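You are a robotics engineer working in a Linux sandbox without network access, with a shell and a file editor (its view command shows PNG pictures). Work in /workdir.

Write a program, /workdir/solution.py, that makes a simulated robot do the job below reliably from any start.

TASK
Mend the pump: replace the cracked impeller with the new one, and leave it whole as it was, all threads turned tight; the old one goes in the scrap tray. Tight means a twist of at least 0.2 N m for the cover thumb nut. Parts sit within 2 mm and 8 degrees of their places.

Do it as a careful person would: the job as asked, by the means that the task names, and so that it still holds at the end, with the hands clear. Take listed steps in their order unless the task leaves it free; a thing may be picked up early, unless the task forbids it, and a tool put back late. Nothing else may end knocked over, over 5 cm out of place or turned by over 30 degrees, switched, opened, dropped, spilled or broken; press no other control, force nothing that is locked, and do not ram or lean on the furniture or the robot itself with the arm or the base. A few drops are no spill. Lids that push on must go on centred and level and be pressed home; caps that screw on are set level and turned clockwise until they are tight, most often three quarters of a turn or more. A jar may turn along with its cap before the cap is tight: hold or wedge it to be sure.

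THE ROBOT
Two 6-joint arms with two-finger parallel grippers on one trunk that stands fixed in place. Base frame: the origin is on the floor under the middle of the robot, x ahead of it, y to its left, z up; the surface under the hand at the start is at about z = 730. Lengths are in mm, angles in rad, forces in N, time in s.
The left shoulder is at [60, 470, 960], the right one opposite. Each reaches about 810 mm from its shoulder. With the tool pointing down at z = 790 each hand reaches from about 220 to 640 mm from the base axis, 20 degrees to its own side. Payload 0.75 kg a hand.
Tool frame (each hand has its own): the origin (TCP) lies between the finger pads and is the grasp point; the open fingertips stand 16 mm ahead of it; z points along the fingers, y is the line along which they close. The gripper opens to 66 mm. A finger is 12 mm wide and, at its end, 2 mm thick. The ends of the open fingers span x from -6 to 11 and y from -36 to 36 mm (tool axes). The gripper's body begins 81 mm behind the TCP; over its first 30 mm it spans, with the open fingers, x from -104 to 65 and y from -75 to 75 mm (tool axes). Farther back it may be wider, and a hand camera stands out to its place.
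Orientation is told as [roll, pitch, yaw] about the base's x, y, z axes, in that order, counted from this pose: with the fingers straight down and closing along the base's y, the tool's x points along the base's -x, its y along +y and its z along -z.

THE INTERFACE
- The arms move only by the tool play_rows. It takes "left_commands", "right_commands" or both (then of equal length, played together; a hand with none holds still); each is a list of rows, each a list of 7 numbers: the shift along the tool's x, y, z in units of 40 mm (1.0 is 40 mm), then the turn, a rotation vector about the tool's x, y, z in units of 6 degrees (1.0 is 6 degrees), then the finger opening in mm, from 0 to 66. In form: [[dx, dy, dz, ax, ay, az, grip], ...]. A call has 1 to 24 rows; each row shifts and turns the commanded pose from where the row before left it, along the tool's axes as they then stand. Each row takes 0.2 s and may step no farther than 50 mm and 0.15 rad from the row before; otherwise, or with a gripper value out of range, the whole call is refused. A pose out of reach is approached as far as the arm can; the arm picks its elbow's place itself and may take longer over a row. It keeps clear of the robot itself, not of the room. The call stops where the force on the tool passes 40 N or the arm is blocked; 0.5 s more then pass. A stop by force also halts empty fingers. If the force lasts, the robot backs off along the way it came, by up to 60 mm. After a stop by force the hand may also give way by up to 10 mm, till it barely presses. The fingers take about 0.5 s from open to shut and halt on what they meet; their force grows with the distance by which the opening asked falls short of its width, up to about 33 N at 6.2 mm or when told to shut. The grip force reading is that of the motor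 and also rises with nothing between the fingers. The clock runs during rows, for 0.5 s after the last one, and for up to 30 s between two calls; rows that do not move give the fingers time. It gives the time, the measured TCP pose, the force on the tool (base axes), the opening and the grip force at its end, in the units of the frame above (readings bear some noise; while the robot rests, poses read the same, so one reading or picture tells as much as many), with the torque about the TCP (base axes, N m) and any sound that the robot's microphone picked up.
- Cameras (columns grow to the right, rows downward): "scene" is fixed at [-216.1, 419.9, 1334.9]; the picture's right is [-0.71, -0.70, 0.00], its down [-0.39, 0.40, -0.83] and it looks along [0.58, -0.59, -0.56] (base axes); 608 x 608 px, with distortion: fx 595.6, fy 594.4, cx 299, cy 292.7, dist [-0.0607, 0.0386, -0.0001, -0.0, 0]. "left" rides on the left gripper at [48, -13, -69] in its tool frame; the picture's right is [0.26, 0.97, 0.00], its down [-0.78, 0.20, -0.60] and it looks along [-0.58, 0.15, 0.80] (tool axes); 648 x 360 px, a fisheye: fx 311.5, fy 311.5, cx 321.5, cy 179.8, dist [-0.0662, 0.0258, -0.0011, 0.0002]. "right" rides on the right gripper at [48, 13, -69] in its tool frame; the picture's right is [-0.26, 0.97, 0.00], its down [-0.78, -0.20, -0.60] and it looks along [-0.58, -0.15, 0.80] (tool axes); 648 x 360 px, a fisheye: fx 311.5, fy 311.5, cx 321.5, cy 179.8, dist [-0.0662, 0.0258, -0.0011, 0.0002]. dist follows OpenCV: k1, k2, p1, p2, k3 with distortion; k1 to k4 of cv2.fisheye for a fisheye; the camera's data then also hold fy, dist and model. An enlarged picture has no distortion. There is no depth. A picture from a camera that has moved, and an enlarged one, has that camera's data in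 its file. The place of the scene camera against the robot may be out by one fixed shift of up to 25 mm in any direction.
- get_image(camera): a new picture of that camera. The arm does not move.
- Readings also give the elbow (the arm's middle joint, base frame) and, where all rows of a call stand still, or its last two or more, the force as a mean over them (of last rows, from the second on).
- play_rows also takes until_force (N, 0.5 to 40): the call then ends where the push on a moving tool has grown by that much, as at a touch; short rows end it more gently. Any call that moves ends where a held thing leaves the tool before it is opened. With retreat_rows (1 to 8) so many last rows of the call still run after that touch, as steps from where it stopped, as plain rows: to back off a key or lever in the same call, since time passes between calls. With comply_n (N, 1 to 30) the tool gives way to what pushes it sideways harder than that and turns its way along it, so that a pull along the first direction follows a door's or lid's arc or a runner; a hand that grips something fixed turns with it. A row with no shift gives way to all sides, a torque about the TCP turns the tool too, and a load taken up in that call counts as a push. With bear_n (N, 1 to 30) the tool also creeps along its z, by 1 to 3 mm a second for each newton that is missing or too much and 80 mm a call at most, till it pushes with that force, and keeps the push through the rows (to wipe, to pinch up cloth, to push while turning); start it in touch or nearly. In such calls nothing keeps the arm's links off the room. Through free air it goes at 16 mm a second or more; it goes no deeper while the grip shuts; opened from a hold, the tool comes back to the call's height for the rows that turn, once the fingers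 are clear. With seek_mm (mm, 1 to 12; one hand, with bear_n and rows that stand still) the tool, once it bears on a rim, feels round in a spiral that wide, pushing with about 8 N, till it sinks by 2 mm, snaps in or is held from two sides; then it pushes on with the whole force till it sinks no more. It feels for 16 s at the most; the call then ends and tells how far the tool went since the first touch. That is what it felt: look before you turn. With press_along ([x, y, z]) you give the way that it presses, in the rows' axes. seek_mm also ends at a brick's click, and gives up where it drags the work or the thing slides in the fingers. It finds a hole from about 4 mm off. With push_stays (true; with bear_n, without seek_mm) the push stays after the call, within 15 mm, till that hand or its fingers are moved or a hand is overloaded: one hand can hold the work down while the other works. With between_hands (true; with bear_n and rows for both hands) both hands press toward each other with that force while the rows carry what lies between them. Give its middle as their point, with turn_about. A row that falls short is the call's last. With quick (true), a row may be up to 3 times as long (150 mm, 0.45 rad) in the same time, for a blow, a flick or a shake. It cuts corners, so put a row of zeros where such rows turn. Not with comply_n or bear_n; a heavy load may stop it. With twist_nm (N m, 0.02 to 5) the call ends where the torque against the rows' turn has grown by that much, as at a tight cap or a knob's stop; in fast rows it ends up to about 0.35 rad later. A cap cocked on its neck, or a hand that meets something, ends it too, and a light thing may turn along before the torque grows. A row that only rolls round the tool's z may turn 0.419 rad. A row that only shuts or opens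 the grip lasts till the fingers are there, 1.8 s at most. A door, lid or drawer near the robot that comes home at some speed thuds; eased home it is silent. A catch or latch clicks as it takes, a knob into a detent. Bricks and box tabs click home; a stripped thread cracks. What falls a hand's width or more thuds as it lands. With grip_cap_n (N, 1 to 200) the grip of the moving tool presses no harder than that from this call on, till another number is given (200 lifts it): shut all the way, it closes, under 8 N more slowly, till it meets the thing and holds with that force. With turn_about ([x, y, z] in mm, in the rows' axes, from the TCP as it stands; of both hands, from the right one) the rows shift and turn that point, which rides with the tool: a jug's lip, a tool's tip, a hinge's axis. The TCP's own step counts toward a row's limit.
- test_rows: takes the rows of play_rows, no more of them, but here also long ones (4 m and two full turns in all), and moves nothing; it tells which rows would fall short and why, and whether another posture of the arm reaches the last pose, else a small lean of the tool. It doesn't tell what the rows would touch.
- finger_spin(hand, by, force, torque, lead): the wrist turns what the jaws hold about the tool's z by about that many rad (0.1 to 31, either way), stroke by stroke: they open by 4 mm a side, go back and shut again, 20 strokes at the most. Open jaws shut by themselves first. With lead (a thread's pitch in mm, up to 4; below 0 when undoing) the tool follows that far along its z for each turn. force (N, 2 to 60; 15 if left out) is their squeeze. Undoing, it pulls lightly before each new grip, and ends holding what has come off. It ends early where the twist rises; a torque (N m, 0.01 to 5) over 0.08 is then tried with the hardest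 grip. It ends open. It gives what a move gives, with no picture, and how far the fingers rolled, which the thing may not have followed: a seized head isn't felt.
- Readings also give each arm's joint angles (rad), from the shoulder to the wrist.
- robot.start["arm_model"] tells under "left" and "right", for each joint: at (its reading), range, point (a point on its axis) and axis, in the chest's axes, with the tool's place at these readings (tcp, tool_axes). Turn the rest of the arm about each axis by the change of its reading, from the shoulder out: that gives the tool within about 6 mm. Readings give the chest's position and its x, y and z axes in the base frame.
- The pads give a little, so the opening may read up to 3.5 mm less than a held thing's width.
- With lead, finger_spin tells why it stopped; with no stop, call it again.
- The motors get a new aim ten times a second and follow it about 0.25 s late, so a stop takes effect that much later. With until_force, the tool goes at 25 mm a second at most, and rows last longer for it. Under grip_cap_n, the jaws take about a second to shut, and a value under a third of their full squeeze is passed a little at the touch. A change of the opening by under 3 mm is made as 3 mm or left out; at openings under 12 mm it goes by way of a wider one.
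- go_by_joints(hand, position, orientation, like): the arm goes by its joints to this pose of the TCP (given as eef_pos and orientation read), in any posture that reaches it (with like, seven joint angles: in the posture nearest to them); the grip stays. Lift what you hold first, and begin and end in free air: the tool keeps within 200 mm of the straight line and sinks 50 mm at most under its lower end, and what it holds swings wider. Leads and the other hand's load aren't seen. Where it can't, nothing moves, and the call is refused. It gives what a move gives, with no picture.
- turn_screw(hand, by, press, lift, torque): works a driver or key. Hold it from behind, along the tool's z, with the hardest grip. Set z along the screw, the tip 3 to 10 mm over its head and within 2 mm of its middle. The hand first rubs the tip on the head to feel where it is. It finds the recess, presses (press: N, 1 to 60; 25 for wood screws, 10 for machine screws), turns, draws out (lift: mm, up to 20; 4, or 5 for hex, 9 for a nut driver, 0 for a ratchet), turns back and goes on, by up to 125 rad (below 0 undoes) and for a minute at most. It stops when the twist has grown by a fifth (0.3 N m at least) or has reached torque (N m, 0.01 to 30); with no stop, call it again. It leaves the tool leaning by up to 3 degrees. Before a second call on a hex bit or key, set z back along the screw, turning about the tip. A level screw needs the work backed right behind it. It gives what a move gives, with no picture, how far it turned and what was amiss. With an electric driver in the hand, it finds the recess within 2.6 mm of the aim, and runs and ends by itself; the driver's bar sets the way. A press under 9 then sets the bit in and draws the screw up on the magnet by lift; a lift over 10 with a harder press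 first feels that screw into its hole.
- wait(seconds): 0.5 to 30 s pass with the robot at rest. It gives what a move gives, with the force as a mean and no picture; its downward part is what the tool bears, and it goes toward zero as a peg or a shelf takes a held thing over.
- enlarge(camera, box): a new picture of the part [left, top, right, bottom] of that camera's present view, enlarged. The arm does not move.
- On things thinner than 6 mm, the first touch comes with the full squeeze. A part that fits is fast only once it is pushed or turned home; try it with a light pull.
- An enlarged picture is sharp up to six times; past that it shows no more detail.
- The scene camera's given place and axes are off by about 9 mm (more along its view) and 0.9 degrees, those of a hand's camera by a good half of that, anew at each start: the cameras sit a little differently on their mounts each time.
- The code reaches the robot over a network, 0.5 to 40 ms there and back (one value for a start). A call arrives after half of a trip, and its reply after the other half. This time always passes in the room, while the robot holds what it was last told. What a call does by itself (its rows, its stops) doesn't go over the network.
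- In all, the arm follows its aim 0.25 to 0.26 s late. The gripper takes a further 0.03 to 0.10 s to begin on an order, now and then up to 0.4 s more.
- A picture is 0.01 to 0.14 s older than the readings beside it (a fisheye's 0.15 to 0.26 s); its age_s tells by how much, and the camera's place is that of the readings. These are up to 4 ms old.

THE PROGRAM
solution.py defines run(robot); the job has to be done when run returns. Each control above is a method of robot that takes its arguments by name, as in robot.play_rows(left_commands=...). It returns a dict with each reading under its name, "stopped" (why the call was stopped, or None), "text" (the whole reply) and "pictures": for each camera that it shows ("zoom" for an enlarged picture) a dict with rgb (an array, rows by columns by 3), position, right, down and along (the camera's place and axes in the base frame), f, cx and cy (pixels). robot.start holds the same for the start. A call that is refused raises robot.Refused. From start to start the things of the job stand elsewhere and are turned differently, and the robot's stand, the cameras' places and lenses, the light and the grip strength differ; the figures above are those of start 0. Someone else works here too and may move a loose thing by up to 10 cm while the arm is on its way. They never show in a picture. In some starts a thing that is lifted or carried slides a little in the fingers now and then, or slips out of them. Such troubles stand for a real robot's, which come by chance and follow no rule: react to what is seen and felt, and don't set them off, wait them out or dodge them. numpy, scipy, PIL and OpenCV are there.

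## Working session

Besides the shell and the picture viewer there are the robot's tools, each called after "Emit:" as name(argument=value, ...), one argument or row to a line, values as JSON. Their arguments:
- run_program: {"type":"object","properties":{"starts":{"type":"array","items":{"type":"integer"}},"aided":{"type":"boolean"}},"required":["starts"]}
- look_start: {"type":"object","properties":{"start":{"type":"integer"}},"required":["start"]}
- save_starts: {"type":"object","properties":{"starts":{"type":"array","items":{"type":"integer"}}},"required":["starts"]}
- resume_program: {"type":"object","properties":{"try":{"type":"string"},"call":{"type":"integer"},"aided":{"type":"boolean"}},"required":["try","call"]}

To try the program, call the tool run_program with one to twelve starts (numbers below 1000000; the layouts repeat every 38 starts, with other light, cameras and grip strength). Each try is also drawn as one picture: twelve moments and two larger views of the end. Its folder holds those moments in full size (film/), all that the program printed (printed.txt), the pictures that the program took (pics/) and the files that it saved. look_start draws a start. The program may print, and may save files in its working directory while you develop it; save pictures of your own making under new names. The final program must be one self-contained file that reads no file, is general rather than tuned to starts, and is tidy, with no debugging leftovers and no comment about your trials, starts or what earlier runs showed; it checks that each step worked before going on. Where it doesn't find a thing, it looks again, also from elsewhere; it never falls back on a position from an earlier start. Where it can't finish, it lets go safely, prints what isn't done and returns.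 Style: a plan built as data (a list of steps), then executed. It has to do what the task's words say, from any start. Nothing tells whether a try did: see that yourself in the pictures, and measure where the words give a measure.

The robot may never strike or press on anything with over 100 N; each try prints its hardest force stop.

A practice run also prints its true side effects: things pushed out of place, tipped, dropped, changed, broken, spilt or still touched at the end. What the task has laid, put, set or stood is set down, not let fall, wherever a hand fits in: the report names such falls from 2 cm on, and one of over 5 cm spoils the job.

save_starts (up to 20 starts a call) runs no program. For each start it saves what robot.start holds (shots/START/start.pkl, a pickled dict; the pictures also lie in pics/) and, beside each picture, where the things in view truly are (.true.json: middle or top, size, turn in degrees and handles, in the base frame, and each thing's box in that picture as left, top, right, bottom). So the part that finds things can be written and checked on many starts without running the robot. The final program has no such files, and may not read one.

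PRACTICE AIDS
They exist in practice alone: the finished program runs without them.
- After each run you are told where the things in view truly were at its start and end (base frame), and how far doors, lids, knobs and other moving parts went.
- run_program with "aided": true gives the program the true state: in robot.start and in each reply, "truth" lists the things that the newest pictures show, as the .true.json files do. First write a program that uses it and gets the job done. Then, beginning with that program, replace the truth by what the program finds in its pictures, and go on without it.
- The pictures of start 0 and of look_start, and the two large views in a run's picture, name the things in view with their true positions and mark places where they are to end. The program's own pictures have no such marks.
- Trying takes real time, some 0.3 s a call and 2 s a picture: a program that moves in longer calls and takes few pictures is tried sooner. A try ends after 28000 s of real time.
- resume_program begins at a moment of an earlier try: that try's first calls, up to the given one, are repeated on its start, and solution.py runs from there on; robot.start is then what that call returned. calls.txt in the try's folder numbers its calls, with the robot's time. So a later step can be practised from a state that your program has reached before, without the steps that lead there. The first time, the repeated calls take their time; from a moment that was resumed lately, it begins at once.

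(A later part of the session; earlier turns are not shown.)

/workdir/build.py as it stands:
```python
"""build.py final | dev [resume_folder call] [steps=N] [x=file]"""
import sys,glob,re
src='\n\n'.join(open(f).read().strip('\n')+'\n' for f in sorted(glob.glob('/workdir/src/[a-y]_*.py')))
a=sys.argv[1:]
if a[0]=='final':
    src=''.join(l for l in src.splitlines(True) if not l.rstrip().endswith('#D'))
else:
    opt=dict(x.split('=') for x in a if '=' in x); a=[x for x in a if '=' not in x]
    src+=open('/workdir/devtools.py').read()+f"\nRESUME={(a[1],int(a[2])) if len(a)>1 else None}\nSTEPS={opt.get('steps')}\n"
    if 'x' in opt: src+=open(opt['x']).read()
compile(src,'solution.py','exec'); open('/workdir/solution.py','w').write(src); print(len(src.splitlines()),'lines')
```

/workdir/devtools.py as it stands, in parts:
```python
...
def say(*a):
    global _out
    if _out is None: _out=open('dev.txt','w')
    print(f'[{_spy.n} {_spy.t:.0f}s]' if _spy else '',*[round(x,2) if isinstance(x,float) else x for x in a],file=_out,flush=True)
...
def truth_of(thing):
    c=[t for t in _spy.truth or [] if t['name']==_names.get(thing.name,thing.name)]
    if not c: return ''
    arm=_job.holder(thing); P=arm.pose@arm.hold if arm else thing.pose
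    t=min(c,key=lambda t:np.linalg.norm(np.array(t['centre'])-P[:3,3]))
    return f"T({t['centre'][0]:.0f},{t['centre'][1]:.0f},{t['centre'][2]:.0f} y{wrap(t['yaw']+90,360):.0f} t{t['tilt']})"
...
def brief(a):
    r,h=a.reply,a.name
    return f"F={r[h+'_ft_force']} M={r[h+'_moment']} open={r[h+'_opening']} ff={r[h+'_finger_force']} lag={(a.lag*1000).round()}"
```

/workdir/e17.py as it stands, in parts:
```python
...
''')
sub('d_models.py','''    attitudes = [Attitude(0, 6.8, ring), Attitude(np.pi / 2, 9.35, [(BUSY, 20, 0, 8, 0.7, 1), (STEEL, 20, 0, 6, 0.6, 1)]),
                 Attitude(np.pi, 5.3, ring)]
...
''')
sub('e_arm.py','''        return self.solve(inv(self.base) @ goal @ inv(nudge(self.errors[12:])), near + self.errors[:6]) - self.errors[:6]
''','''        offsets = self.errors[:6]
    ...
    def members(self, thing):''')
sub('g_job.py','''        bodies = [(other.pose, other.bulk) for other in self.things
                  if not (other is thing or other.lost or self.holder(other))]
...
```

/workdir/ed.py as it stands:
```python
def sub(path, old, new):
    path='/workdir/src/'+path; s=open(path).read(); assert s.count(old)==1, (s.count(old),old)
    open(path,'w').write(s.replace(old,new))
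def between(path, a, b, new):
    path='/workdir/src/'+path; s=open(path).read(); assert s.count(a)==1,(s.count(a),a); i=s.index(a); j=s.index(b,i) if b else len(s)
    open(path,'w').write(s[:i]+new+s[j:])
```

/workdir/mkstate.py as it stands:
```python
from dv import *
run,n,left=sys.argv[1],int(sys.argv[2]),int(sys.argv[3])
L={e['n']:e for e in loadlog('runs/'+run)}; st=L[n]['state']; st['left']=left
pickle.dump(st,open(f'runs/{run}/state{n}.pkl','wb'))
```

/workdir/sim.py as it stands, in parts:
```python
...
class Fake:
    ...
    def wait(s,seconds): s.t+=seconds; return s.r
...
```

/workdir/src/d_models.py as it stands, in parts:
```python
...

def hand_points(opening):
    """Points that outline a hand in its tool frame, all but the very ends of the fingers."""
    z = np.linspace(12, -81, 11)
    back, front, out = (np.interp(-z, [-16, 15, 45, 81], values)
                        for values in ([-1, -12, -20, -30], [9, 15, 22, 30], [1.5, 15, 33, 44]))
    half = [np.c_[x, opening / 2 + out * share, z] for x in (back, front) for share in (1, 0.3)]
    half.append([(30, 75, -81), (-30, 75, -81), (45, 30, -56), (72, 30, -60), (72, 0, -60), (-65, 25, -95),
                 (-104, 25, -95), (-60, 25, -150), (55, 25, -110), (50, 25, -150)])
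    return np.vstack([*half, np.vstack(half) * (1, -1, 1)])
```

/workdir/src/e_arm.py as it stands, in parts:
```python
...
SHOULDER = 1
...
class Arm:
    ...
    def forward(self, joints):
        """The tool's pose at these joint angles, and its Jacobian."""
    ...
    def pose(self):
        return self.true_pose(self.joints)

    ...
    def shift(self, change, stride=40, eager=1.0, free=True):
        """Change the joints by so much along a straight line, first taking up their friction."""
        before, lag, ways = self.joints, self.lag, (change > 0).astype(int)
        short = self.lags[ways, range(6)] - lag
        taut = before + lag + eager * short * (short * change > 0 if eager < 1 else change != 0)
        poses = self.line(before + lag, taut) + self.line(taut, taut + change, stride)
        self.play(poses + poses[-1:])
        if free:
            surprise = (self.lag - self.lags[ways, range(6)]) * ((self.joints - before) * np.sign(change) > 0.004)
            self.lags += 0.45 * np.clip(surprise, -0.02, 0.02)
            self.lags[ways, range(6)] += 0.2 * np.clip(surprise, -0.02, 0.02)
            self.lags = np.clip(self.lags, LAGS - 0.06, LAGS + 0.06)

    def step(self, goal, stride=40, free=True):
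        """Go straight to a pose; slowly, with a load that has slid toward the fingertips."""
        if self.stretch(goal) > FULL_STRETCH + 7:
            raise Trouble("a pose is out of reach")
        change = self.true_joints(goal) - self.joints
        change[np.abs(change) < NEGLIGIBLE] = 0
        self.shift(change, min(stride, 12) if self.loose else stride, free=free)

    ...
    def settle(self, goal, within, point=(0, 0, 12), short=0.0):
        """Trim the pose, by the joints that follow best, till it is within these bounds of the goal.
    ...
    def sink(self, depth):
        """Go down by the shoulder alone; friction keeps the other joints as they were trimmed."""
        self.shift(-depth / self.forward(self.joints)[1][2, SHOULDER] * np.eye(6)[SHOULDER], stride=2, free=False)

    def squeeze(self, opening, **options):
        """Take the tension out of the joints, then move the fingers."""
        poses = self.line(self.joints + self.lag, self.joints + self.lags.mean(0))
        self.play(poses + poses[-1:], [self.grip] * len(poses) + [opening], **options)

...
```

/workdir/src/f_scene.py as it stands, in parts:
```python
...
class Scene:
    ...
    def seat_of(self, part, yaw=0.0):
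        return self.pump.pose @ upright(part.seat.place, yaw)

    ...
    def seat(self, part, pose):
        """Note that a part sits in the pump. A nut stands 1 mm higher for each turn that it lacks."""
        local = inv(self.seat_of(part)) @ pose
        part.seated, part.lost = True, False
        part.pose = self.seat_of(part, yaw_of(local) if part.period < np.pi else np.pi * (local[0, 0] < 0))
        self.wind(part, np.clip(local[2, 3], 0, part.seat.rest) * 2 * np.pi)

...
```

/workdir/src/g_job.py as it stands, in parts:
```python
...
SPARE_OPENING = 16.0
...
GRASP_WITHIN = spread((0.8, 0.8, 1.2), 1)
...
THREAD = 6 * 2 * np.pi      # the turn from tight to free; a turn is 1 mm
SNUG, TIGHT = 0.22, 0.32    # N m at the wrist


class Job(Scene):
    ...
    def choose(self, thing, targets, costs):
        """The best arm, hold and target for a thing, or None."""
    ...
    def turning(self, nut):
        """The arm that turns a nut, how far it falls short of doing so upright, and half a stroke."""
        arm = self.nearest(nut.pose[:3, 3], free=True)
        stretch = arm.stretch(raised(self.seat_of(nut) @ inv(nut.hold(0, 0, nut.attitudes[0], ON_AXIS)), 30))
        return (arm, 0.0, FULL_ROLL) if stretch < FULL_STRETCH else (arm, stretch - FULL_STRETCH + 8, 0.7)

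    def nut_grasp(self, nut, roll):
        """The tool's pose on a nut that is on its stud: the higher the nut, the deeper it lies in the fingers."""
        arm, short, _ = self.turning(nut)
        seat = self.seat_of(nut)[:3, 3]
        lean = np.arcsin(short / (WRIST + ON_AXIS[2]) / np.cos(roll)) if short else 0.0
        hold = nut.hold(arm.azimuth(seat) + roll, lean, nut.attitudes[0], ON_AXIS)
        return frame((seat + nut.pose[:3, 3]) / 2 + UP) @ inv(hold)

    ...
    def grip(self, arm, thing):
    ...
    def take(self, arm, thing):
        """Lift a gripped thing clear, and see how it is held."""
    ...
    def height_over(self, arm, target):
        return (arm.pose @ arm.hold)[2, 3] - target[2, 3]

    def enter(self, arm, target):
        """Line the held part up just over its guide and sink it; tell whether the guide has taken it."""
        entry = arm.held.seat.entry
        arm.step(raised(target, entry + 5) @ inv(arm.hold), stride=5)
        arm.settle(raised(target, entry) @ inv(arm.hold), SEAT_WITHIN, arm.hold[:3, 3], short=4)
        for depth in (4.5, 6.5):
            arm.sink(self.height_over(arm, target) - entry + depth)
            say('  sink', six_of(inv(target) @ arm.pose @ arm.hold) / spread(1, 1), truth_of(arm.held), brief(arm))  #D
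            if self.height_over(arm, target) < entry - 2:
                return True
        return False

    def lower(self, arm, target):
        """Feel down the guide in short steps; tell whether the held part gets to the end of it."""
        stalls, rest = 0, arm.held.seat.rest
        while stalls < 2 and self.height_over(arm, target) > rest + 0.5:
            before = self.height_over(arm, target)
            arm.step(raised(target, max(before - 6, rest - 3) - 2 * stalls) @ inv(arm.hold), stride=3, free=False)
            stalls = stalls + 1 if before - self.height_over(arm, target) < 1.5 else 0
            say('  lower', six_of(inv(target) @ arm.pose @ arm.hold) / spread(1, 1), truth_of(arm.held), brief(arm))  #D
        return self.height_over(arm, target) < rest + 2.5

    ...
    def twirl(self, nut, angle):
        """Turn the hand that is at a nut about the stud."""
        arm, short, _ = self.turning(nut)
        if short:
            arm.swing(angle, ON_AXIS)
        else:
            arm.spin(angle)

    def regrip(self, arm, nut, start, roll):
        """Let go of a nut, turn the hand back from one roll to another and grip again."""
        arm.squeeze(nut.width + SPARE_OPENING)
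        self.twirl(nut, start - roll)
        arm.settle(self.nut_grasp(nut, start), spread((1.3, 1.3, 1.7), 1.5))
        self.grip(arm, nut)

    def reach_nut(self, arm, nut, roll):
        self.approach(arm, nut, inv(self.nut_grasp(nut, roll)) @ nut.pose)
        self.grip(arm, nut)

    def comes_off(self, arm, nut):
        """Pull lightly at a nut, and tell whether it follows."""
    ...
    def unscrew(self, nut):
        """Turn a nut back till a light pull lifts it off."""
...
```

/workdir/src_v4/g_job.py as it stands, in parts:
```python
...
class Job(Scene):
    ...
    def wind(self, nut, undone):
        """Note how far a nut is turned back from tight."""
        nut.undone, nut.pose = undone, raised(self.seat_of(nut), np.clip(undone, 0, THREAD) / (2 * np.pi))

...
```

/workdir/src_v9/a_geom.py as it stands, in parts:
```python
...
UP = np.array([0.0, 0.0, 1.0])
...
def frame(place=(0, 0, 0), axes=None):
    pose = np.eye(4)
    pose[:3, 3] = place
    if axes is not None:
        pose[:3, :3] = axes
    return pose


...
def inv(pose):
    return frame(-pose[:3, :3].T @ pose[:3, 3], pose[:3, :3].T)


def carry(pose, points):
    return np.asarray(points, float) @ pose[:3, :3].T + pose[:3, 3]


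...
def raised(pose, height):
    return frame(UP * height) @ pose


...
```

```bash
cd /workdir; grep -E "  sink|  lower|TROUBLE|DONE" runs/039_start33/dev.txt | sed -n '/cover aside/,$p' | cut -c1-230 | head -80; grep -E "pull" runs/03[6-9]*/dev.txt | cut -c1-200
```

```text
[227 394s] DONE lay the cover aside cpu 25.49
[257 434s] DONE put the cracked impeller in the scrap tray cpu 26.9
[288 475s]   sink [ 0.6  -0.31 28.4  -0.03 -0.15 -0.23]  F=[1.8, 2.1, 2.4] M=[-0.18, 0.17, 0.0] open=15.3 ff=2.8 lag=[ 3. 13.  6.  1. -5. -1.]
[289 477s]   sink [-0.63 -0.03 24.06 -0.03  0.25 -0.17]  F=[-6.4, -10.4, -0.6] M=[0.26, -0.07, 0.0] open=15.3 ff=3.0 lag=[ 2.  9.  4.  1. -4. -0.]
[290 478s]   lower [ 3.21  0.16 23.54  0.09 -0.66 -0.13]  F=[1.5, 2.7, 5.9] M=[-0.3, 0.09, 0.02] open=15.3 ff=3.0 lag=[  3.   9.  16.  -1. -12.   1.]
[291 480s]   lower [ 3.83  0.1  20.52  0.09 -0.83 -0.12]  F=[0.9, 0.3, 1.7] M=[0.05, 0.0, 0.02] open=16.7 ff=7.2 lag=[ 3.  8. 15. -1. -7.  2.]
[292 481s]   lower [ 3.05 -0.06 18.35 -0.03 -0.72 -0.27]  F=[3.0, 6.4, 2.5] M=[-0.12, 0.1, -0.03] open=17.0 ff=4.8 lag=[ 2.  8. 11.  2. -3. -3.]
[293 483s]   lower [ 2.39  0.22 17.47 -0.03 -0.55 -0.21]  F=[1.9, 3.1, 2.6] M=[-0.14, 0.13, 0.01] open=17.0 ff=5.0 lag=[ 2. 10. 13. -1. -4. -2.]
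[294 484s]   lower [ 2.38  0.04 15.46 -0.02 -0.72 -0.09]  F=[-0.6, 1.3, 0.8] M=[0.09, -0.04, -0.01] open=17.0 ff=4.9 lag=[ 1. 14.  8. -2. -8.  1.]
[295 486s]   lower [ 2.16 -0.19 14.66 -0.02 -0.72 -0.09]  F=[2.5, 4.6, 2.9] M=[-0.16, 0.09, -0.02] open=17.0 ff=5.7 lag=[ 2. 14.  6. -2.  0.  1.]
[296 487s]   lower [ 2.36 -0.1  12.57 -0.08 -0.66 -0.1 ]  F=[-2.1, -3.5, 4.2] M=[-0.27, 0.22, 0.0] open=17.0 ff=5.6 lag=[ 1. 13.  7. -0. -9. -0.]
[297 489s]   lower [ 2.5  -0.05 12.16 -0.08 -0.72 -0.1 ]  F=[-2.3, -5.9, 3.2] M=[0.16, -0.02, 0.0] open=17.0 ff=5.8 lag=[ 1. 13.  8. -0. -7. -0.]
[298 490s]   lower [ 2.85  0.04 11.85 -0.14 -0.84 -0.17]  F=[-0.6, 1.6, 6.4] M=[-0.08, 0.08, 0.02] open=17.0 ff=5.2 lag=[ 0. 16.  9.  1. -9. -3.]
[306 501s]   sink [ 2.68  0.37 29.12  0.01 -0.6   0.03]  F=[-4.3, -9.4, 1.1] M=[0.16, -0.08, -0.03] open=17.0 ff=5.2 lag=[-1.  7.  5.  0. -6. -0.]
[307 502s]   sink [ 2.43  0.13 29.03  0.11 -0.49 -0.23]  F=[-1.0, -0.9, 2.2] M=[-0.01, 0.09, -0.02] open=17.0 ff=5.4 lag=[-0.  9.  7. -1. -8. -4.]
[314 511s]   sink [-1.26 -0.81 27.03  0.13 -0.17 -0.45]  F=[-7.0, -11.5, 0.6] M=[0.23, -0.05, -0.02] open=17.0 ff=5.5 lag=[  1.   7.  11.  -0. -13.  -5.]
[315 512s]   sink [-0.77 -0.85 27.02 -0.04 -0.29 -0.49]  F=[-2.9, -6.4, 0.6] M=[0.22, -0.06, 0.01] open=17.0 ff=4.7 lag=[ -0.   6.  11.   4. -11.  -8.]
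[322 520s]   sink [-0.64 -0.42 28.04 -0.03 -0.09 -0.03]  F=[-2.5, -3.2, 2.7] M=[-0.22, 0.1, 0.02] open=17.0 ff=6.0 lag=[ -0.  10.   8.  -3. -10.  -3.]
[323 522s]   sink [-0.31 -0.1  27.63 -0.09 -0.2   0.01]  F=[-6.8, -9.2, 2.7] M=[0.19, -0.16, -0.02] open=17.0 ff=5.1 lag=[-1. 14.  7. -2. -6. -4.]
[331 532s]   sink [-1.53 -0.29 26.47 -0.05  0.32 -0.01]  F=[-5.1, -9.0, 0.9] M=[0.23, -0.12, -0.05] open=17.0 ff=5.4 lag=[ -1.   9.  11.  -1. -12.  -0.]
[332 533s]   sink [-1.21 -0.54 25.07 -0.16  0.32  0.02]  F=[-5.8, -9.7, 0.2] M=[0.29, -0.08, -0.01] open=17.0 ff=5.1 lag=[ -2.   9.  12.   1. -10.  -1.]
[333 535s]   lower [ 1.2  -0.08 24.31  0.   -0.03 -0.04]  F=[-4.7, -9.9, 2.6] M=[-0.29, 0.16, 0.0] open=17.0 ff=5.1 lag=[ -1.   6.  18.   3. -25.  -1.]
[334 536s]   lower [ 3.42  0.04 24.55  0.11 -0.49 -0.18]  F=[-1.4, -2.7, 7.8] M=[-0.41, 0.19, 0.05] open=17.3 ff=5.8 lag=[ -1.   8.  23.   1. -24.  -3.]
[345 550s]   sink [ 0.09 -0.99 29.   -0.16 -0.22 -0.16]  F=[1.7, 3.1, 2.0] M=[-0.2, 0.18, -0.02] open=17.0 ff=5.6 lag=[ 2. 14.  5.  1. -6. -5.]
[346 551s]   sink [-0.32 -0.97 28.51 -0.16 -0.16 -0.16]  F=[0.1, 0.3, 2.7] M=[-0.17, 0.16, 0.01] open=17.0 ff=5.5 lag=[ 2. 13.  4.  1. -5. -6.]
[354 561s]   sink [-0.08 -0.46 26.99 -0.03 -0.61  0.06]  F=[-5.9, -8.0, 1.7] M=[0.09, -0.1, 0.0] open=17.0 ff=5.4 lag=[-2. 13.  2. -2. -6. -4.]
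[355 562s]   sink [ 0.02 -0.58 27.8  -0.03 -0.5   0.06]  F=[0.8, 0.9, 2.3] M=[-0.19, 0.18, 0.01] open=17.0 ff=5.5 lag=[ -1.  11.   7.  -2. -12.  -4.]
[365 574s]   sink [ 1.31  0.44 29.25  0.16 -0.1   0.04]  F=[-3.8, -5.1, 3.7] M=[-0.08, 0.09, -0.01] open=17.0 ff=5.1 lag=[-1. 19. -6. -4. -3.  1.]
[366 576s]   sink [ 1.86  0.31 29.05  0.16 -0.1   0.16]  F=[-5.4, -9.4, 2.6] M=[0.22, -0.1, -0.02] open=17.0 ff=5.5 lag=[ 0. 20. -2. -5. -4.  4.]
[377 589s]   sink [-0.39  0.27 25.95  0.18  0.03  0.11]  F=[-2.3, -4.8, 3.1] M=[-0.21, 0.19, -0.03] open=17.0 ff=4.8 lag=[ 2. 16.  1. -5. -3.  5.]
[378 590s]   lower [-0.02  0.06 19.97  0.18  0.09  0.  ]  F=[-1.3, -3.2, 3.0] M=[-0.16, 0.11, 0.0] open=17.0 ff=5.3 lag=[  5.   8.  15.  -7. -17.   4.]
[379 592s]   lower [ 0.55  0.27 14.97  0.18  0.03  0.07]  F=[1.8, 1.2, 2.7] M=[-0.25, 0.16, -0.02] open=17.0 ff=5.0 lag=[  5.   8.  18.  -7. -19.   5.]
[380 593s]   lower [0.37 0.25 9.7  0.07 0.15 0.03]  F=[2.2, 1.5, 1.0] M=[-0.2, 0.11, 0.01] open=17.0 ff=4.8 lag=[  4.   7.  20.  -4. -22.   2.]
[381 595s]   lower [-0.08  0.23  4.21  0.08  0.09  0.1 ]  F=[0.4, -1.1, 1.8] M=[-0.2, 0.12, -0.07] open=17.0 ff=5.1 lag=[  4.   9.  15.  -5. -18.   4.]
[382 596s]   lower [0.39 0.25 1.01 0.08 0.03 0.1 ]  F=[0.1, -1.5, 8.2] M=[-0.22, 0.15, 0.02] open=17.0 ff=5.2 lag=[  4.  12.  18.  -5. -23.   4.]
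[383 598s]   lower [0.3  0.2  0.81 0.08 0.03 0.1 ]  F=[-0.5, -0.9, 9.0] M=[-0.26, 0.15, 0.03] open=17.0 ff=5.3 lag=[  4.  13.  18.  -5. -25.   4.]
[384 599s]   lower [0.39 0.25 0.71 0.07 0.03 0.04]  F=[-4.1, -8.6, 9.0] M=[-0.27, 0.13, -0.02] open=17.0 ff=5.1 lag=[  4.  16.  20.  -4. -29.   3.]
[388 603s] DONE fit the new impeller cpu 30.14
[413 634s]   sink [ 0.6   1.45 16.85  0.2   0.02  0.14]  F=[-7.6, -14.2, 2.3] M=[0.31, -0.04, -0.02] open=28.6 ff=33.3 lag=[  5.  11.  10.  -5. -10.   3.]
[414 636s]   sink [ 0.55  1.28 16.67  0.06 -0.07  0.01]  F=[-6.3, -13.7, 3.5] M=[0.29, -0.03, 0.03] open=28.6 ff=33.0 lag=[  4.  14.  11.  -2. -12.  -1.]
[424 647s]   sink [ 0.37  0.09 14.46 -0.29 -0.12 -0.05]  F=[-0.4, -2.0, -0.3] M=[0.14, 0.01, -0.03] open=28.6 ff=32.7 lag=[ 2.  4. 12. -0. -7.  1.]
[425 649s]   sink [-0.55 -0.67 10.01 -0.57 -0.04  0.01]  F=[4.4, 7.7, 0.8] M=[-0.15, 0.17, 0.05] open=28.6 ff=32.9 lag=[ 1.  2.  5.  1. -1.  1.]
[426 650s]   lower [ 0.13  1.    6.1   0.13 -0.1   0.1 ]  F=[1.7, 3.4, 1.7] M=[-0.28, 0.1, -0.02] open=28.6 ff=32.9 lag=[ -2.  -2.  17.  -2. -13.  -1.]
[427 652s]   lower [-0.49  0.06  1.92  0.13 -0.09  0.22]  F=[2.3, 4.6, 0.3] M=[-0.22, 0.08, 0.01] open=28.6 ff=33.2 lag=[-2.  4.  6. -2. -7.  2.]
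[428 653s]   lower [-0.47  0.55  0.33  0.12  0.09  0.13]  F=[-6.3, -10.5, -0.3] M=[-0.22, 0.02, -0.05] open=28.6 ff=32.8 lag=[ -1.   2.   9.  -5. -16.   1.]
[432 657s] DONE fit the cover cpu 31.72
[460 694s]   sink [ 0.46 -0.7   8.39 -0.36 -0.21 -0.02]  F=[-4.3, 3.1, 1.2] M=[0.01, 0.06, 0.03] open=24.1 ff=32.9 lag=[-3.  7. -0.  1.  3. -4.]
[461 696s]   lower [ 0.06 -0.47  6.98 -0.28 -0.13 -0.03]  F=[-0.8, -0.2, 15.1] M=[0.28, 0.35, 0.04] open=24.1 ff=33.2 lag=[ -3.  11.  12.   2. -17.  -4.]
[462 697s]   lower [ 0.06 -0.47  6.98 -0.28 -0.13 -0.03]  F=[-7.7, 7.8, 11.1] M=[0.06, 0.05, 0.07] open=24.1 ff=33.1 lag=[ -3.  14.  14.   5. -22.  -4.]
[520 787s] DONE screw the left thumb nut on tight cpu 33.74
[553 835s]   sink [-0.69 -0.66  8.47 -0.41  0.74 -0.  ]  F=[0.0, -0.6, 2.2] M=[-0.16, 0.11, 0.0] open=24.1 ff=33.4 lag=[ 1. 13. 10. -2. -7. -4.]
[554 836s]   lower [-0.01 -0.87  5.88 -0.14  0.06 -0.17]  F=[2.7, 4.9, 14.4] M=[-0.37, 0.23, 0.03] open=24.1 ff=32.9 lag=[  1.  17.  17.   0. -16.  -7.]
[596 912s] TROUBLE screw the right thumb nut on tight stopped in row 3 (right hand): the force on the tool passed its limit at 52 N (the readings are from after the stop); the commanded pose is now the measured one
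[630 946s] DONE screw the right thumb nut on tight cpu 35.61
[631 949s] DONE move the hands clear cpu 35.62
runs/036_start16/dev.txt:[59 119s] pull 10.0 T(450,149,838 y39 t0) F=[-0.7, -0.1, -5.2] M=[-0.14, -0.21, 0.01] open=24.4 ff=32.5 lag=[ -1. -37.  -2.   1.  -3.  -3.]
runs/036_start16/dev.txt:[131 246s] pull 4.31 T(450,42,833 y38 t0) F=[1.3, -1.0, -7.0] M=[-0.22, -0.25, -0.01] open=24.1 ff=32.7 lag=[ -0. -40.   1.   1.   8.   2.]
runs/036_start16/dev.txt:[132 248s] pull 6.53 T(447,44,835 y37 t1) F=[0.4, 0.5, -5.2] M=[-0.23, -0.13, -0.01] open=24.1 ff=33.2 lag=[ -1. -42.  -1.   3.  -2.   1.]
runs/036_start30/dev.txt:[63 127s] pull 13.72 T(350,99,844 y44 t1) F=[0.0, 0.9, -4.7] M=[-0.22, -0.17, 0.0] open=24.8 ff=32.3 lag=[  1. -27. -10.  -1.   9.   5.]
runs/036_start30/dev.txt:[136 253s] pull 6.27 T(349,-10,834 y45 t1) F=[4.3, 5.5, -3.5] M=[-0.19, 0.0, 0.02] open=24.5 ff=33.1 lag=[  1. -34.   2.   0.  -4.   1.]
runs/036_start35/dev.txt:[60 123s] pull 11.96 T(350,149,832 y40 t0) F=[-0.1, 0.6, -5.0] M=[-0.12, -0.11, -0.02] open=24.3 ff=32.7 lag=[  1. -33.  -5.   9.   2.  -4.]
runs/036_start35/dev.txt:[117 230s] pull 5.12 T(349,42,834 y43 t1) F=[-0.5, -0.7, -5.1] M=[-0.13, -0.12, -0.02] open=24.9 ff=33.5 lag=[ -1. -44.  -4.  11.   4.  -5.]
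runs/036_start35/dev.txt:[118 232s] pull 10.64 T(348,43,840 y43 t2) F=[1.4, -1.6, -4.2] M=[-0.13, -0.15, 0.03] open=24.9 ff=32.7 lag=[ -1. -43.  -5.  11.   5.  -6.]
runs/037_start24/dev.txt:[70 132s] pull 7.45  F=[-2.1, -2.6, -5.0] M=[0.23, -0.1, 0.05] open=24.6 ff=33.0 lag=[ -0. -42.   6.   3.  -7.   3.]
runs/037_start24/dev.txt:[125 236s] pull 8.39  F=[1.8, 2.9, -3.2] M=[0.15, -0.07, -0.04] open=24.1 ff=33.2 lag=[ -1. -29.  -7.  -3.   3.   2.]
runs/037_start27/dev.txt:[69 130s] pull 11.7  F=[0.8, -0.3, -4.0] M=[-0.16, -0.14, 0.0] open=24.4 ff=33.1 lag=[ -0. -32.  -8.  10.   4.  -5.]
runs/037_start27/dev.txt:[135 247s] pull 6.66  F=[0.2, -0.9, -4.7] M=[-0.16, -0.15, 0.01] open=24.2 ff=33.5 lag=[  0. -40.  -9.   8.   8.  -5.]
runs/037_start30/dev.txt:[64 130s] pull 12.62  F=[-0.7, 0.0, -4.4] M=[-0.19, -0.16, 0.01] open=24.8 ff=32.5 lag=[  1. -30.  -5.  -5.   5.   3.]
runs/037_start37/dev.txt:[59 121s] pull 7.45  F=[0.7, -1.3, -4.6] M=[-0.19, -0.12, 0.0] open=24.6 ff=32.9 lag=[  1. -37.  -2.   5.   7.   1.]
runs/037_start37/dev.txt:[121 232s] pull 9.52  F=[3.8, 4.0, -4.3] M=[-0.14, 0.17, -0.05] open=24.6 ff=32.5 lag=[ -0. -35.  -0.  -4.  -5.   4.]
runs/038_start30/dev.txt:[154 292s] pull 6.22  F=[0.5, 0.2, -5.2] M=[0.17, -0.12, -0.02] open=24.8 ff=33.1 lag=[ -3. -39.  -0.  -3.  -1.  -1.]
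runs/039_start10/dev.txt:[66 128s] pull 10.94  F=[0.6, 0.1, -4.8] M=[-0.11, -0.14, -0.03] open=24.1 ff=33.0 lag=[  4. -32.  -4.  -3.   4.   5.]
runs/039_start10/dev.txt:[122 231s] pull 4.67  F=[2.6, 3.6, -6.8] M=[0.21, -0.2, 0.02] open=24.8 ff=33.1 lag=[  2. -40.   2.   6.   6.  -1.]
runs/039_start10/dev.txt:[123 233s] pull 9.56  F=[-0.7, -0.6, -4.7] M=[0.12, -0.12, -0.02] open=24.8 ff=32.9 lag=[  2. -31. -15.   4.  13.  -2.]
runs/039_start15/dev.txt:[73 134s] pull 7.49  F=[-0.3, 0.1, -5.6] M=[-0.11, -0.16, -0.04] open=24.3 ff=32.7 lag=[  1. -41.   1.   8.  -1.   0.]
runs/039_start15/dev.txt:[143 254s] pull 3.2  F=[2.9, 3.1, -6.1] M=[0.23, -0.2, -0.01] open=24.6 ff=32.6 lag=[  1. -34.  -1.  -0.  11.  -3.]
runs/039_start15/dev.txt:[144 255s] pull 7.21  F=[5.9, 7.2, -3.2] M=[0.06, -0.07, 0.02] open=24.6 ff=33.3 lag=[  1. -33.   0.   0.   3.  -2.]
runs/039_start18/dev.txt:[68 126s] pull 6.77  F=[4.7, -5.3, -2.7] M=[-0.02, -0.07, -0.06] open=24.3 ff=33.3 lag=[  2. -44.   8.   0.  -4.  -2.]
runs/039_start18/dev.txt:[137 247s] pull 6.44  F=[-0.2, -0.8, -4.8] M=[0.16, -0.13, 0.01] open=24.2 ff=32.6 lag=[ -1. -36.  -7.  -0.   4.  -5.]
runs/039_start21/dev.txt:[80 154s] pull 9.38  F=[1.0, -0.4, -5.7] M=[-0.11, -0.18, -0.01] open=24.2 ff=32.7 lag=[ -0. -34.  -2.   9.  -3.  -1.]
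runs/039_start21/dev.txt:[144 267s] pull 4.67  F=[0.9, 1.9, -5.7] M=[-0.19, -0.11, 0.01] open=24.6 ff=32.2 lag=[  2. -38.  -4.  12.   5.  -0.]
runs/039_start21/dev.txt:[145 269s] pull 7.56  F=[-1.3, 1.8, -5.0] M=[-0.09, -0.13, 0.02] open=24.6 ff=33.1 lag=[  0. -36. -14.  13.   8.  -1.]
runs/039_start26/dev.txt:[67 129s] pull 10.02  F=[-0.5, 0.0, -6.3] M=[-0.13, -0.13, -0.01] open=24.1 ff=32.8 lag=[ -1. -38.  -1.  -3.  -5.   3.]
runs/039_start26/dev.txt:[130 242s] pull 6.44  F=[-2.7, -3.2, -4.3] M=[0.14, -0.19, 0.01] open=24.7 ff=33.1 lag=[  0. -37.   4.   1.  -3.   4.]
runs/039_start28/dev.txt:[67 127s] pull 12.91  F=[-0.1, 0.2, -6.6] M=[-0.16, -0.21, 0.01] open=24.1 ff=32.9 lag=[  1. -30.  -6.   4.   4.  -6.]
runs/039_start28/dev.txt:[126 239s] pull 7.04  F=[-0.4, 0.1, -5.1] M=[-0.17, -0.22, 0.0] open=24.8 ff=33.5 lag=[  1. -43.   6.   7.  -8.  -6.]
runs/039_start32/dev.txt:[70 129s] pull 10.12  F=[0.8, 0.6, -4.8] M=[-0.14, -0.18, -0.03] open=24.3 ff=33.5 lag=[  1. -38.   5.  -1.  -8.  -0.]
runs/039_start32/dev.txt:[137 248s] pull 6.79  F=[0.9, 1.8, -4.9] M=[0.13, -0.17, 0.0] open=24.5 ff=32.8 lag=[ -0. -40.  -2.   3.   2.   2.]
runs/039_start33/dev.txt:[64 128s] pull 11.65  F=[0.3, 1.1, -5.0] M=[-0.17, -0.17, -0.03] open=24.1 ff=32.8 lag=[  1. -31.  -4.   4.  -1.  -3.]
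runs/039_start33/dev.txt:[130 246s] pull 3.43  F=[3.4, 8.2, -9.8] M=[0.34, -0.28, 0.0] open=24.8 ff=32.9 lag=[ -0. -35.  -2.  -4.  18.  -1.]
runs/039_start33/dev.txt:[131 248s] pull 4.85  F=[5.5, 9.9, -10.8] M=[0.47, -0.19, -0.02] open=24.8 ff=33.0 lag=[ -1. -37.  -5.  -2.  26.  -1.]
```

```bash
cd /workdir; cp -r src src_v10; cat > e18.py <<'EOF'
from ed import *
sub('e_arm.py','''        """Go down by the shoulder alone; friction keeps the other joints as they were trimmed."""
        self.shift(-depth / self.forward(self.joints)[1][2, SHOULDER] * np.eye(6)[SHOULDER], stride=2, free=False)
''','''        """Lower the command by the shoulder alone; friction keeps the other joints as they were trimmed."""
        change = -depth / self.forward(self.joints)[1][2, SHOULDER] * np.eye(6)[SHOULDER]
        self.shift(change, stride=2, eager=0.9, free=False)
''')
sub('e_arm.py','''        """Change the joints by so much along a straight line, first taking up their friction."""
''','''        """Change the joints by so much along a straight line, first taking up their friction.

        With eager under 1, only that share of it is taken up, and a joint that is already taut stays so.
        """
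''')
sub('g_job.py','''        for depth in (4.5, 6.5):
            arm.sink(self.height_over(arm, target) - entry + depth)
''','''        for count in range(6):
            arm.sink(3 if count else self.height_over(arm, target) - entry + 4.5)
''')
sub('g_job.py','''            if self.height_over(arm, target) < entry - 2:
                return True
        return False
''','''            if self.height_over(arm, target) < entry - 2:
                return True
            if count and arm.push > TOUCH:
                break
        return False
''')
sub('g_job.py','''        while stalls < 2 and self.height_over''','''        while stalls < (2 if arm.push > TOUCH else 5) and self.height_over''')
sub('g_job.py','''SNUG, TIGHT = 0.22, 0.32    # N m at the wrist
''','''SNUG, TIGHT = 0.22, 0.32    # N m at the wrist
TOUCH = 7.5                 # N, more than the joints' friction shows
''')
sub('g_job.py','''        return frame((seat + nut.pose[:3, 3]) / 2 + UP) @ inv(hold)''','''        return frame((2 * seat + nut.pose[:3, 3]) / 3 + 3 * UP) @ inv(hold)''')
sub('g_job.py','''        arm.squeeze(nut.width + SPARE_OPENING)
        self.twirl(nut, start - roll)
''','''        arm.squeeze(nut.width + SPARE_OPENING)
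        clearance = carry(arm.pose, fingertips(arm.grip))[:, 2].min() - self.seat_of(nut)[2, 3]
        say('clearance', clearance)  #D
        if clearance < 3:
            arm.sink(clearance - 6)
        self.twirl(nut, start - roll)
''')
sub('d_models.py','''def hand_points(opening):''','''def fingertips(opening):
    return np.array([(x, side * opening / 2, 16) for x in (-1, 9) for side in (-1, 1)])


def hand_points(opening):''')
EOF
python e18.py; ls runs/039_start33/state*; cat x_drop.py | head -30
cat > x5.py <<'EOF'
def experiment(job):
    nut=job.nuts[1]
    arm,_,half=job.turning(nut)
    job.reach_nut(arm,nut,-half)
    for k in range(8):
        job.twirl(nut,2*half)
        job.wind(nut,nut.undone+2*half)
        say('stroke',nut.undone/6.283,arm.twist,truth_of(nut),brief(arm))
        if k in (1,4,6):
            g=arm.pose
            for i in range(8):
                arm.sink(-4)
                say('pull',i,(arm.pose-g)[:3,3],truth_of(nut),brief(arm))
                if arm.push<-20 or (arm.pose-g)[2,3]>9: break
            if (arm.pose-g)[2,3]>9: return
        job.regrip(arm,nut,-half,half)
EOF
```

```text
runs/039_start33/state17.pkl
runs/039_start33/state200.pkl
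runs/039_start33/state227.pkl
runs/039_start33/state257.pkl
runs/039_start33/state388.pkl
runs/039_start33/state432.pkl
runs/039_start33/state520.pkl
runs/039_start33/state630.pkl
runs/039_start33/state631.pkl
runs/039_start33/state77.pkl

def drop(job, thing, pose):
    job.find(thing)
    if not job.holder(thing):
        job.fetch(thing, np.array([pose @ upright((0,0,0), yaw) for yaw in YAWS]))
    arm = job.holder(thing)
    _, _, target = job.choose(thing, np.array([pose @ upright((0,0,0), yaw) for yaw in YAWS]), 0.0) or (0,0,pose)
    job.travel(arm, target @ inv(arm.hold))
    arm.squeeze(thing.width + 14, grip_cap_n=200)
    arm.note(job.robot.wait(seconds=1.0))
    arm.step(arm.eased(raised(arm.pose, 30)))
    thing.pose, arm.held, thing.lost, thing.handled = target, None, True, True
    job.recover()
    say('DROPPED', thing, pose_text(target))
```

```bash
cd /workdir; python build.py dev 039_start33 77 x=x5.py
```

```text
1815 lines
```

Emit:
resume_program(
  try="039_start33",
  call=77,
  aided=true,
)

```text
start 33: the program ran to its end; ended at 270 s after 70 calls; force stops 0; side effects: pump nut1 is still touched; picture: runs/040_start33/film.png
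truly, at the start (base frame, mm): new impeller middle [365.0, -164.0, 752.0], turned -122.0 degrees; pump cover middle [350.0, 45.0, 821.0], turned -90.0 degrees; cover thumb nut middle [350.0, 99.0, 822.0], turned -90.0 degrees; cover thumb nut middle [350.0, -9.0, 822.0], turned -90.0 degrees; pump scrap top [340.0, 195.0, 734.0], turned -90.0 degrees; scrap tray middle [340.0, 195.0, 741.0], turned -90.0 degrees; leaflet middle [659.0, 22.0, 856.0], turned -79.0 degrees
truly, at the end (base frame, mm): new impeller middle [365.0, -164.0, 752.0], turned -122.0 degrees; pump cover middle [350.0, 45.0, 821.0], turned -90.0 degrees; cover thumb nut middle [271.0, -47.0, 737.0], turned -174.0 degrees; cover thumb nut middle [351.0, -8.0, 837.0], turned -8.0 degrees; pump scrap top [340.0, 195.0, 734.0], turned -90.0 degrees; scrap tray middle [340.0, 195.0, 741.0], turned -90.0 degrees; leaflet middle [659.0, 22.0, 856.0], turned -79.0 degrees; black lead boot middle [425.0, -381.0, 754.0], turned 0.0 degrees; black coil lead middle [540.0, -381.0, 752.0]; red lead boot middle [425.0, -443.0, 754.0], turned 0.0 degrees
The pump is mended.
```

```bash
cd /workdir; grep -E "pull|stroke|clearance|settled|grip" runs/040_start33/dev.txt | cut -c1-200
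```

```text
[92 167s]    settled 6 [0.11 0.64 2.26] [ 0.33 -0.3   0.1 ]
[93 169s] grip right thumb nut F=[-1.3, -0.1, -0.2] M=[0.04, 0.02, -0.05] open=24.1 ff=33.4 lag=[ -0. -11.   2.  -1.  -2.   3.]
[94 172s] stroke 0.89 -0.04 T(350,-9,823 y-39 t0) F=[-1.4, -2.7, -0.3] M=[0.08, -0.27, -0.04] open=24.1 ff=33.4 lag=[ -2.  -7.  -4.   0.   3. -12.]
[95 174s] clearance 3.11
[97 178s]    settled 1 [ 0.04 -0.61 -1.11] [ 0.14 -0.11  0.7 ]
[98 179s] grip right thumb nut F=[-1.8, -0.4, -0.6] M=[-0.17, -0.22, -0.05] open=24.8 ff=33.4 lag=[  1. -12.   9.  -1.  -7.   3.]
[99 183s] stroke 1.78 -0.02 T(350,-9,824 y-79 t0) F=[-0.8, 0.9, 1.2] M=[-0.12, -0.03, -0.02] open=24.8 ff=33.0 lag=[  1. -10.   7.  -0.  -6. -15.]
[100 184s] pull 0 [-0.1   0.    0.09] T(350,-9,824 y-78 t0) F=[8.4, 13.6, -2.4] M=[-0.32, 0.03, 0.02] open=24.8 ff=32.8 lag=[  1. -30.   3.   0.  -2.  -2.]
[101 186s] pull 1 [-0.2  -0.1   0.19] T(350,-9,824 y-78 t0) F=[4.6, 6.5, -10.6] M=[0.01, -0.15, -0.03] open=24.8 ff=33.2 lag=[  1. -36.   2.   0.  -1.  -2.]
[102 187s] pull 2 [-0.19 -0.1   0.29] T(350,-9,824 y-78 t0) F=[0.2, 0.5, -14.7] M=[0.22, -0.26, 0.02] open=24.8 ff=33.1 lag=[  1. -43.   2.   0.  -2.  -2.]
[103 189s] pull 3 [-0.19 -0.1   0.29] T(350,-9,824 y-78 t0) F=[7.0, 9.9, -14.3] M=[0.01, 0.03, -0.05] open=24.8 ff=33.2 lag=[  1. -51.   2.   0.  -2.  -2.]
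[104 190s] pull 4 [-0.2  -0.2   0.38] T(350,-9,824 y-78 t0) F=[5.7, 10.8, -18.1] M=[0.08, -0.11, -0.04] open=24.8 ff=32.9 lag=[  0. -56.  -1.   1.   2.  -2.]
[105 192s] pull 5 [-0.1  -0.2   0.38] T(350,-9,824 y-78 t0) F=[9.7, 14.3, -15.5] M=[-0.12, 0.15, -0.01] open=24.8 ff=32.9 lag=[  1. -64.  -1.   1.   1.  -2.]
[106 193s] pull 6 [-0.2  -0.3   0.37] T(350,-9,824 y-78 t0) F=[10.4, 17.9, -17.7] M=[-0.03, 0.04, -0.02] open=24.8 ff=32.6 lag=[  0. -70.  -3.   2.   3.  -2.]
[107 195s] pull 7 [-0.22 -0.29  0.44] T(350,-9,824 y-78 t0) F=[8.6, 13.9, -19.5] M=[0.06, -0.24, -0.04] open=24.8 ff=32.9 lag=[  2. -74.  -8.  -2.   9.   1.]
[108 196s] clearance 0.74
[114 206s]    settled 4 [ 0.09 -0.22  0.55] [-0.36  0.26 -0.11]
[115 207s] grip right thumb nut F=[1.1, 2.8, 0.4] M=[0.05, 0.18, 0.0] open=24.8 ff=33.0 lag=[ 0. -4. -1. -1. -0. -1.]
[116 210s] stroke 2.67 -0.07 T(350,-9,825 y-119 t0) F=[1.0, 2.2, 3.3] M=[-0.01, 0.12, -0.07] open=24.5 ff=33.3 lag=[ 1. -3. -2. -3.  1. -2.]
[117 211s] clearance 5.18
[118 215s]    settled 0 [0.65 0.18 0.03] [-0.31 -0.02 -0.8 ]
[119 216s] grip right thumb nut F=[2.2, 3.7, 2.0] M=[-0.27, 0.0, 0.01] open=24.1 ff=32.6 lag=[ 1. -3. -1. -0.  2. -2.]
[120 219s] stroke 3.57 -0.02 T(350,-9,826 y-158 t0) F=[4.8, 8.8, 5.1] M=[-0.12, 0.13, -0.02] open=24.1 ff=32.6 lag=[  2.  -3.   1.  -3.  -1. -10.]
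[121 220s] clearance 6.57
[122 224s]    settled 0 [ 0.07  0.49 -0.88] [-0.27 -0.09 -0.91]
[123 225s] grip right thumb nut F=[1.9, 2.3, 0.3] M=[0.03, 0.06, 0.01] open=24.8 ff=32.9 lag=[-0. -3. -2. -1.  1. -3.]
[124 229s] stroke 4.46 -0.05 T(350,-9,826 y164 t0) F=[0.6, 1.7, 1.5] M=[0.03, -0.15, -0.05] open=24.8 ff=33.0 lag=[ 0. -3. -1. -4. -1. -7.]
[125 230s] pull 0 [ 0.  -0.1  0.2] T(350,-9,826 y165 t0) F=[-1.3, -0.4, -8.4] M=[0.23, -0.06, -0.04] open=24.8 ff=32.9 lag=[  0. -25.  -1.  -4.  -1.  -2.]
[126 232s] pull 1 [-0.  -0.2  0.2] T(350,-9,826 y165 t0) F=[4.5, 9.9, -7.1] M=[-0.12, -0.12, -0.01] open=24.8 ff=33.2 lag=[  1. -32.  -2.  -4.  -1.  -2.]
[127 233s] pull 2 [-0.   -0.2   0.29] T(350,-9,826 y165 t0) F=[5.3, 10.9, -9.2] M=[-0.27, -0.08, 0.0] open=24.8 ff=32.5 lag=[  0. -38.  -4.  -3.   2.  -2.]
[128 235s] pull 3 [ 0.09 -0.2   0.28] T(350,-9,826 y165 t0) F=[7.0, 14.6, -10.4] M=[-0.29, -0.09, 0.03] open=24.8 ff=32.5 lag=[  1. -45.  -5.  -6.   3.  -0.]
[129 236s] pull 4 [ 0.09 -0.2   0.28] T(350,-9,826 y165 t0) F=[8.6, 16.7, -10.1] M=[-0.35, 0.06, -0.04] open=24.8 ff=32.9 lag=[  1. -51.  -6.  -5.   5.  -1.]
[130 238s] pull 5 [-0.01 -0.3   0.38] T(350,-9,826 y165 t0) F=[4.9, 9.6, -18.3] M=[0.11, -0.17, -0.03] open=24.8 ff=32.7 lag=[  1. -58.  -7.  -5.   5.  -1.]
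[131 240s] pull 6 [-0.01 -0.29  0.48] T(350,-9,826 y165 t0) F=[6.6, 12.3, -19.7] M=[0.06, -0.07, -0.03] open=24.8 ff=32.9 lag=[  1. -65.  -7.  -5.   5.  -1.]
[132 241s] pull 7 [ 0.09 -0.29  0.47] T(350,-9,826 y165 t0) F=[12.6, 21.1, -12.4] M=[-0.21, 0.17, -0.05] open=24.8 ff=32.7 lag=[  1. -71. -10.  -5.   8.  -1.]
[133 242s] clearance 7.15
[136 248s]    settled 2 [-0.34  0.59  0.38] [-0.75  0.12  0.28]
[137 249s] grip right thumb nut F=[6.4, 11.9, 5.9] M=[-0.32, 0.09, 0.03] open=24.8 ff=32.6 lag=[ 0. -1. -6. -3.  9.  3.]
[138 252s] stroke 5.35 0.02 T(350,-9,827 y122 t0) F=[-3.1, -0.6, 0.0] M=[0.2, -0.12, 0.02] open=24.8 ff=32.8 lag=[ 1. -1. -5. -8.  5. -6.]
[139 254s] clearance 4.58
[140 257s]    settled 0 [0.53 1.01 1.5 ] [-1.1  -0.39  0.54]
[141 259s] grip right thumb nut F=[0.6, 2.8, 0.6] M=[-0.13, 0.08, -0.01] open=24.1 ff=33.0 lag=[ 2. -2. -4. -4.  5. -2.]
[142 262s] stroke 6.24 0.0 T(350,-9,828 y82 t2) F=[2.1, 4.4, 2.9] M=[-0.05, 0.08, 0.0] open=24.1 ff=33.5 lag=[ 1. -2. -4. -7.  3. -9.]
[143 264s] pull 0 [-0.09 -0.4   0.21] T(350,-9,828 y82 t2) F=[2.1, 6.7, -3.3] M=[0.12, -0.01, -0.02] open=24.1 ff=33.0 lag=[  0. -23.  -7.  -4.   5.  -2.]
[144 265s] pull 1 [-0.1 -0.4  0.3] T(350,-9,829 y82 t2) F=[3.9, 7.3, -3.9] M=[0.05, -0.13, -0.02] open=24.1 ff=32.5 lag=[  1. -30.  -8.  -6.   6.   0.]
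[145 267s] pull 2 [ 0.62 -0.08  3.66] T(350,-9,832 y82 t3) F=[5.3, 11.1, -2.3] M=[-0.19, 0.04, -0.03] open=24.1 ff=32.6 lag=[  1. -32.  -7.  -5.   4.   5.]
[146 268s] pull 3 [ 0.02 -1.08  4.58] T(350,-10,833 y82 t2) F=[-0.6, -0.4, -5.3] M=[0.19, -0.14, 0.02] open=24.1 ff=33.2 lag=[  2. -35. -10.  -6.   1.   4.]
[147 270s] pull 4 [1.33 0.35 9.1 ] T(351,-8,837 y82 t3) F=[-0.5, -0.9, -4.7] M=[0.21, -0.16, 0.0] open=24.1 ff=32.8 lag=[  3. -36.  -7.  -7.   2.   6.]
```

```bash
cd /workdir; cat > e19.py <<'EOF'
from ed import *
between('g_job.py','''    def comes_off(self, arm, nut):''','''    def unscrew(''','''    def comes_off(self, arm, nut):
        """Pull at a nut, a little harder each time, and tell whether it follows."""
        gripped = arm.pose[2, 3]
        for _ in range(5):
            arm.sink(-6)
            rise = arm.pose[2, 3] - gripped
            say('pull', rise, truth_of(nut), brief(arm))  #D
            if rise > 5:
                break
        nut.pose = raised(nut.pose, rise)
        return rise > 2

''')
EOF
python e19.py; grep -n "" runs/039_start18/calls.txt | sed -n '378,396p' | cut -c1-200; awk -F'[][ ]' '$2>=372 && $2<=398' runs/039_start18/dev.txt | cut -c1-220 | head -40
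```

```text
378:378 569.2 s play_rows
379:379 570.2 s wait
380:380 570.2 s get_image
381:381 573.6 s play_rows
382:382 576.5 s play_rows
383:383 578.3 s play_rows
384:384 579.3 s wait
385:385 579.3 s get_image
386:386 580.8 s play_rows
387:387 581.8 s wait
388:388 581.8 s get_image
389:389 583.5 s play_rows
390:390 584.6 s play_rows
391:391 586.2 s play_rows
392:392 588.0 s play_rows
393:393 590.3 s play_rows
394:394 592.3 s wait
395:395 594.3 s wait
396:396 595.5 s play_rows
[372 562s]    settled 0 [-1.    1.27 -1.22] [-0.04  0.07 -1.07]
[373 564s] grip left thumb nut F=[0.0, 0.1, -0.1] M=[-0.14, 0.18, 0.03] open=24.8 ff=33.4 lag=[ -3. -16.  12.  -1.  -6.  -9.]
[374 565s] screw -0.25 0.18  F=[-6.9, 5.8, -0.2] M=[0.07, -0.03, 0.18] open=24.3 ff=33.0 lag=[ -3. -14.   9.  -1.  -4. -24.]
[375 566s] screw -0.3 0.41  F=[-5.2, 2.8, 0.1] M=[0.09, 0.0, 0.41] open=24.3 ff=32.9 lag=[ -3. -15.  11.  -2.  -5. -47.]
[376 566s] screw -0.33 0.32  F=[-0.9, -3.1, 0.2] M=[0.1, 0.05, 0.32] open=24.3 ff=32.8 lag=[ -4. -14.   9.  -5.  -1. -35.]
[380 570s] l pump OK 0.77/293 arm [-0.3 -0.1  0.3  0.1  0.1 -0. ]  
[380 570s] l seated left thumb nut [ 0.02  0.02  0.   -0.11  0.09  0.02] OK 0.90/126 arm [-0.  0.  0.  0.  0. -0.] (447.2,48.1,815.0 y-150.0 t0.1) 
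[380 570s] DONE screw the left thumb nut on tight cpu 21.57
[380 570s] choose right thumb nut 10.52 ('right', '(447.2,-59.8,815.0 y-150.0 t0.0)', 'leans', array([0.12, 0.12]))
[385 579s] r pump OK 0.88/143 arm [ 0.1  0.8  0.3 -0.2  0.1 -0.1]  
[385 579s] r resight right thumb nut OK 0.83/125 arm [ 0.  0. -0.  0.  0. -0.] (322.7,-49.7,730.0 y-150.0 t0.0) 
[388 582s] r pump OK 0.79/121 arm [ 0.1 -0.   0.2  0.   0.1  0.1]  
[388 582s] r resight right thumb nut OK 0.76/128 arm [-0.  0.  0.  0. -0.  0.] (322.8,-50.0,730.0 y-150.2 t0.0) 
[390 585s]    settled 1 [-0.05 -0.03  0.52] [0.16 0.11 0.22]
[391 586s] grip right thumb nut F=[-1.6, -2.8, -0.1] M=[-0.01, -0.04, 0.04] open=24.8 ff=32.6 lag=[ 1. -5. -6.  1.  3.  0.]
[393 590s] STOP stopped in row 7 (right hand): the held thing left the tool; the commanded pose is now the measured one
[393 590s] TROUBLE screw the right thumb nut on tight stopped in row 7 (right hand): the held thing left the tool; the commanded pose is now the measured one
```

```bash
cd /workdir; python mkstate.py 039_start18 388 2; cat > x6.py <<'EOF'
def experiment(job):
    nut=job.nuts[1]; arm=job.arms[1]
    nut.grip_force=200
    targets = np.array([job.seat_of(nut, yaw) for yaw in np.arange(0, 6.28, nut.seat.period)])
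    _,hold,_=job.choose(nut,targets,0.0)
    arm.step(nut.pose @ inv(hold), stride=8)
    arm.settle(nut.pose @ inv(hold), GRASP_WITHIN)
    job.grip(arm,nut)
    try:
        job.take(arm,nut)
    except Trouble as t:
        say('slip',t,arm.pose[:3,3])
    for k in range(3):
        job.robot.wait(seconds=0.5); job.robot.get_image(camera='scene'); say(truth_of(nut),brief(arm))
EOF
python build.py dev 039_start18 388 x=x6.py
```

```text
1812 lines
```

Emit:
resume_program(
  try="039_start18",
  call=388,
)

```text
start 18: the program ran to its end; ended at 596 s after 13 calls; force stops 0; side effects: none; picture: runs/041_start18/film.png
truly, at the start (base frame, mm): new impeller middle [454.0, -130.0, 752.0], turned 149.0 degrees; pump cover middle [450.0, -5.0, 821.0], turned -90.0 degrees; cover thumb nut middle [450.0, 49.0, 822.0], turned -90.0 degrees; cover thumb nut middle [450.0, -59.0, 822.0], turned -90.0 degrees; pump scrap top [454.0, 130.0, 734.0], turned 88.0 degrees; scrap tray middle [454.0, 130.0, 741.0], turned 88.0 degrees
truly, at the end (base frame, mm): new impeller middle [450.0, -5.0, 804.0], turned 150.0 degrees; pump cover middle [451.0, -4.0, 821.0], turned -90.0 degrees; cover thumb nut middle [450.0, 49.0, 822.0], turned 77.0 degrees; cover thumb nut middle [82.0, -140.0, 53.0], turned -97.0 degrees; cracked impeller middle [454.0, 127.0, 756.0], turned -92.0 degrees; pump scrap top [454.0, 130.0, 734.0], turned 88.0 degrees; scrap tray middle [454.0, 130.0, 741.0], turned 88.0 degrees; leaflet middle [773.0, -76.0, 856.0], turned -84.0 degrees
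The pump is mended.
```

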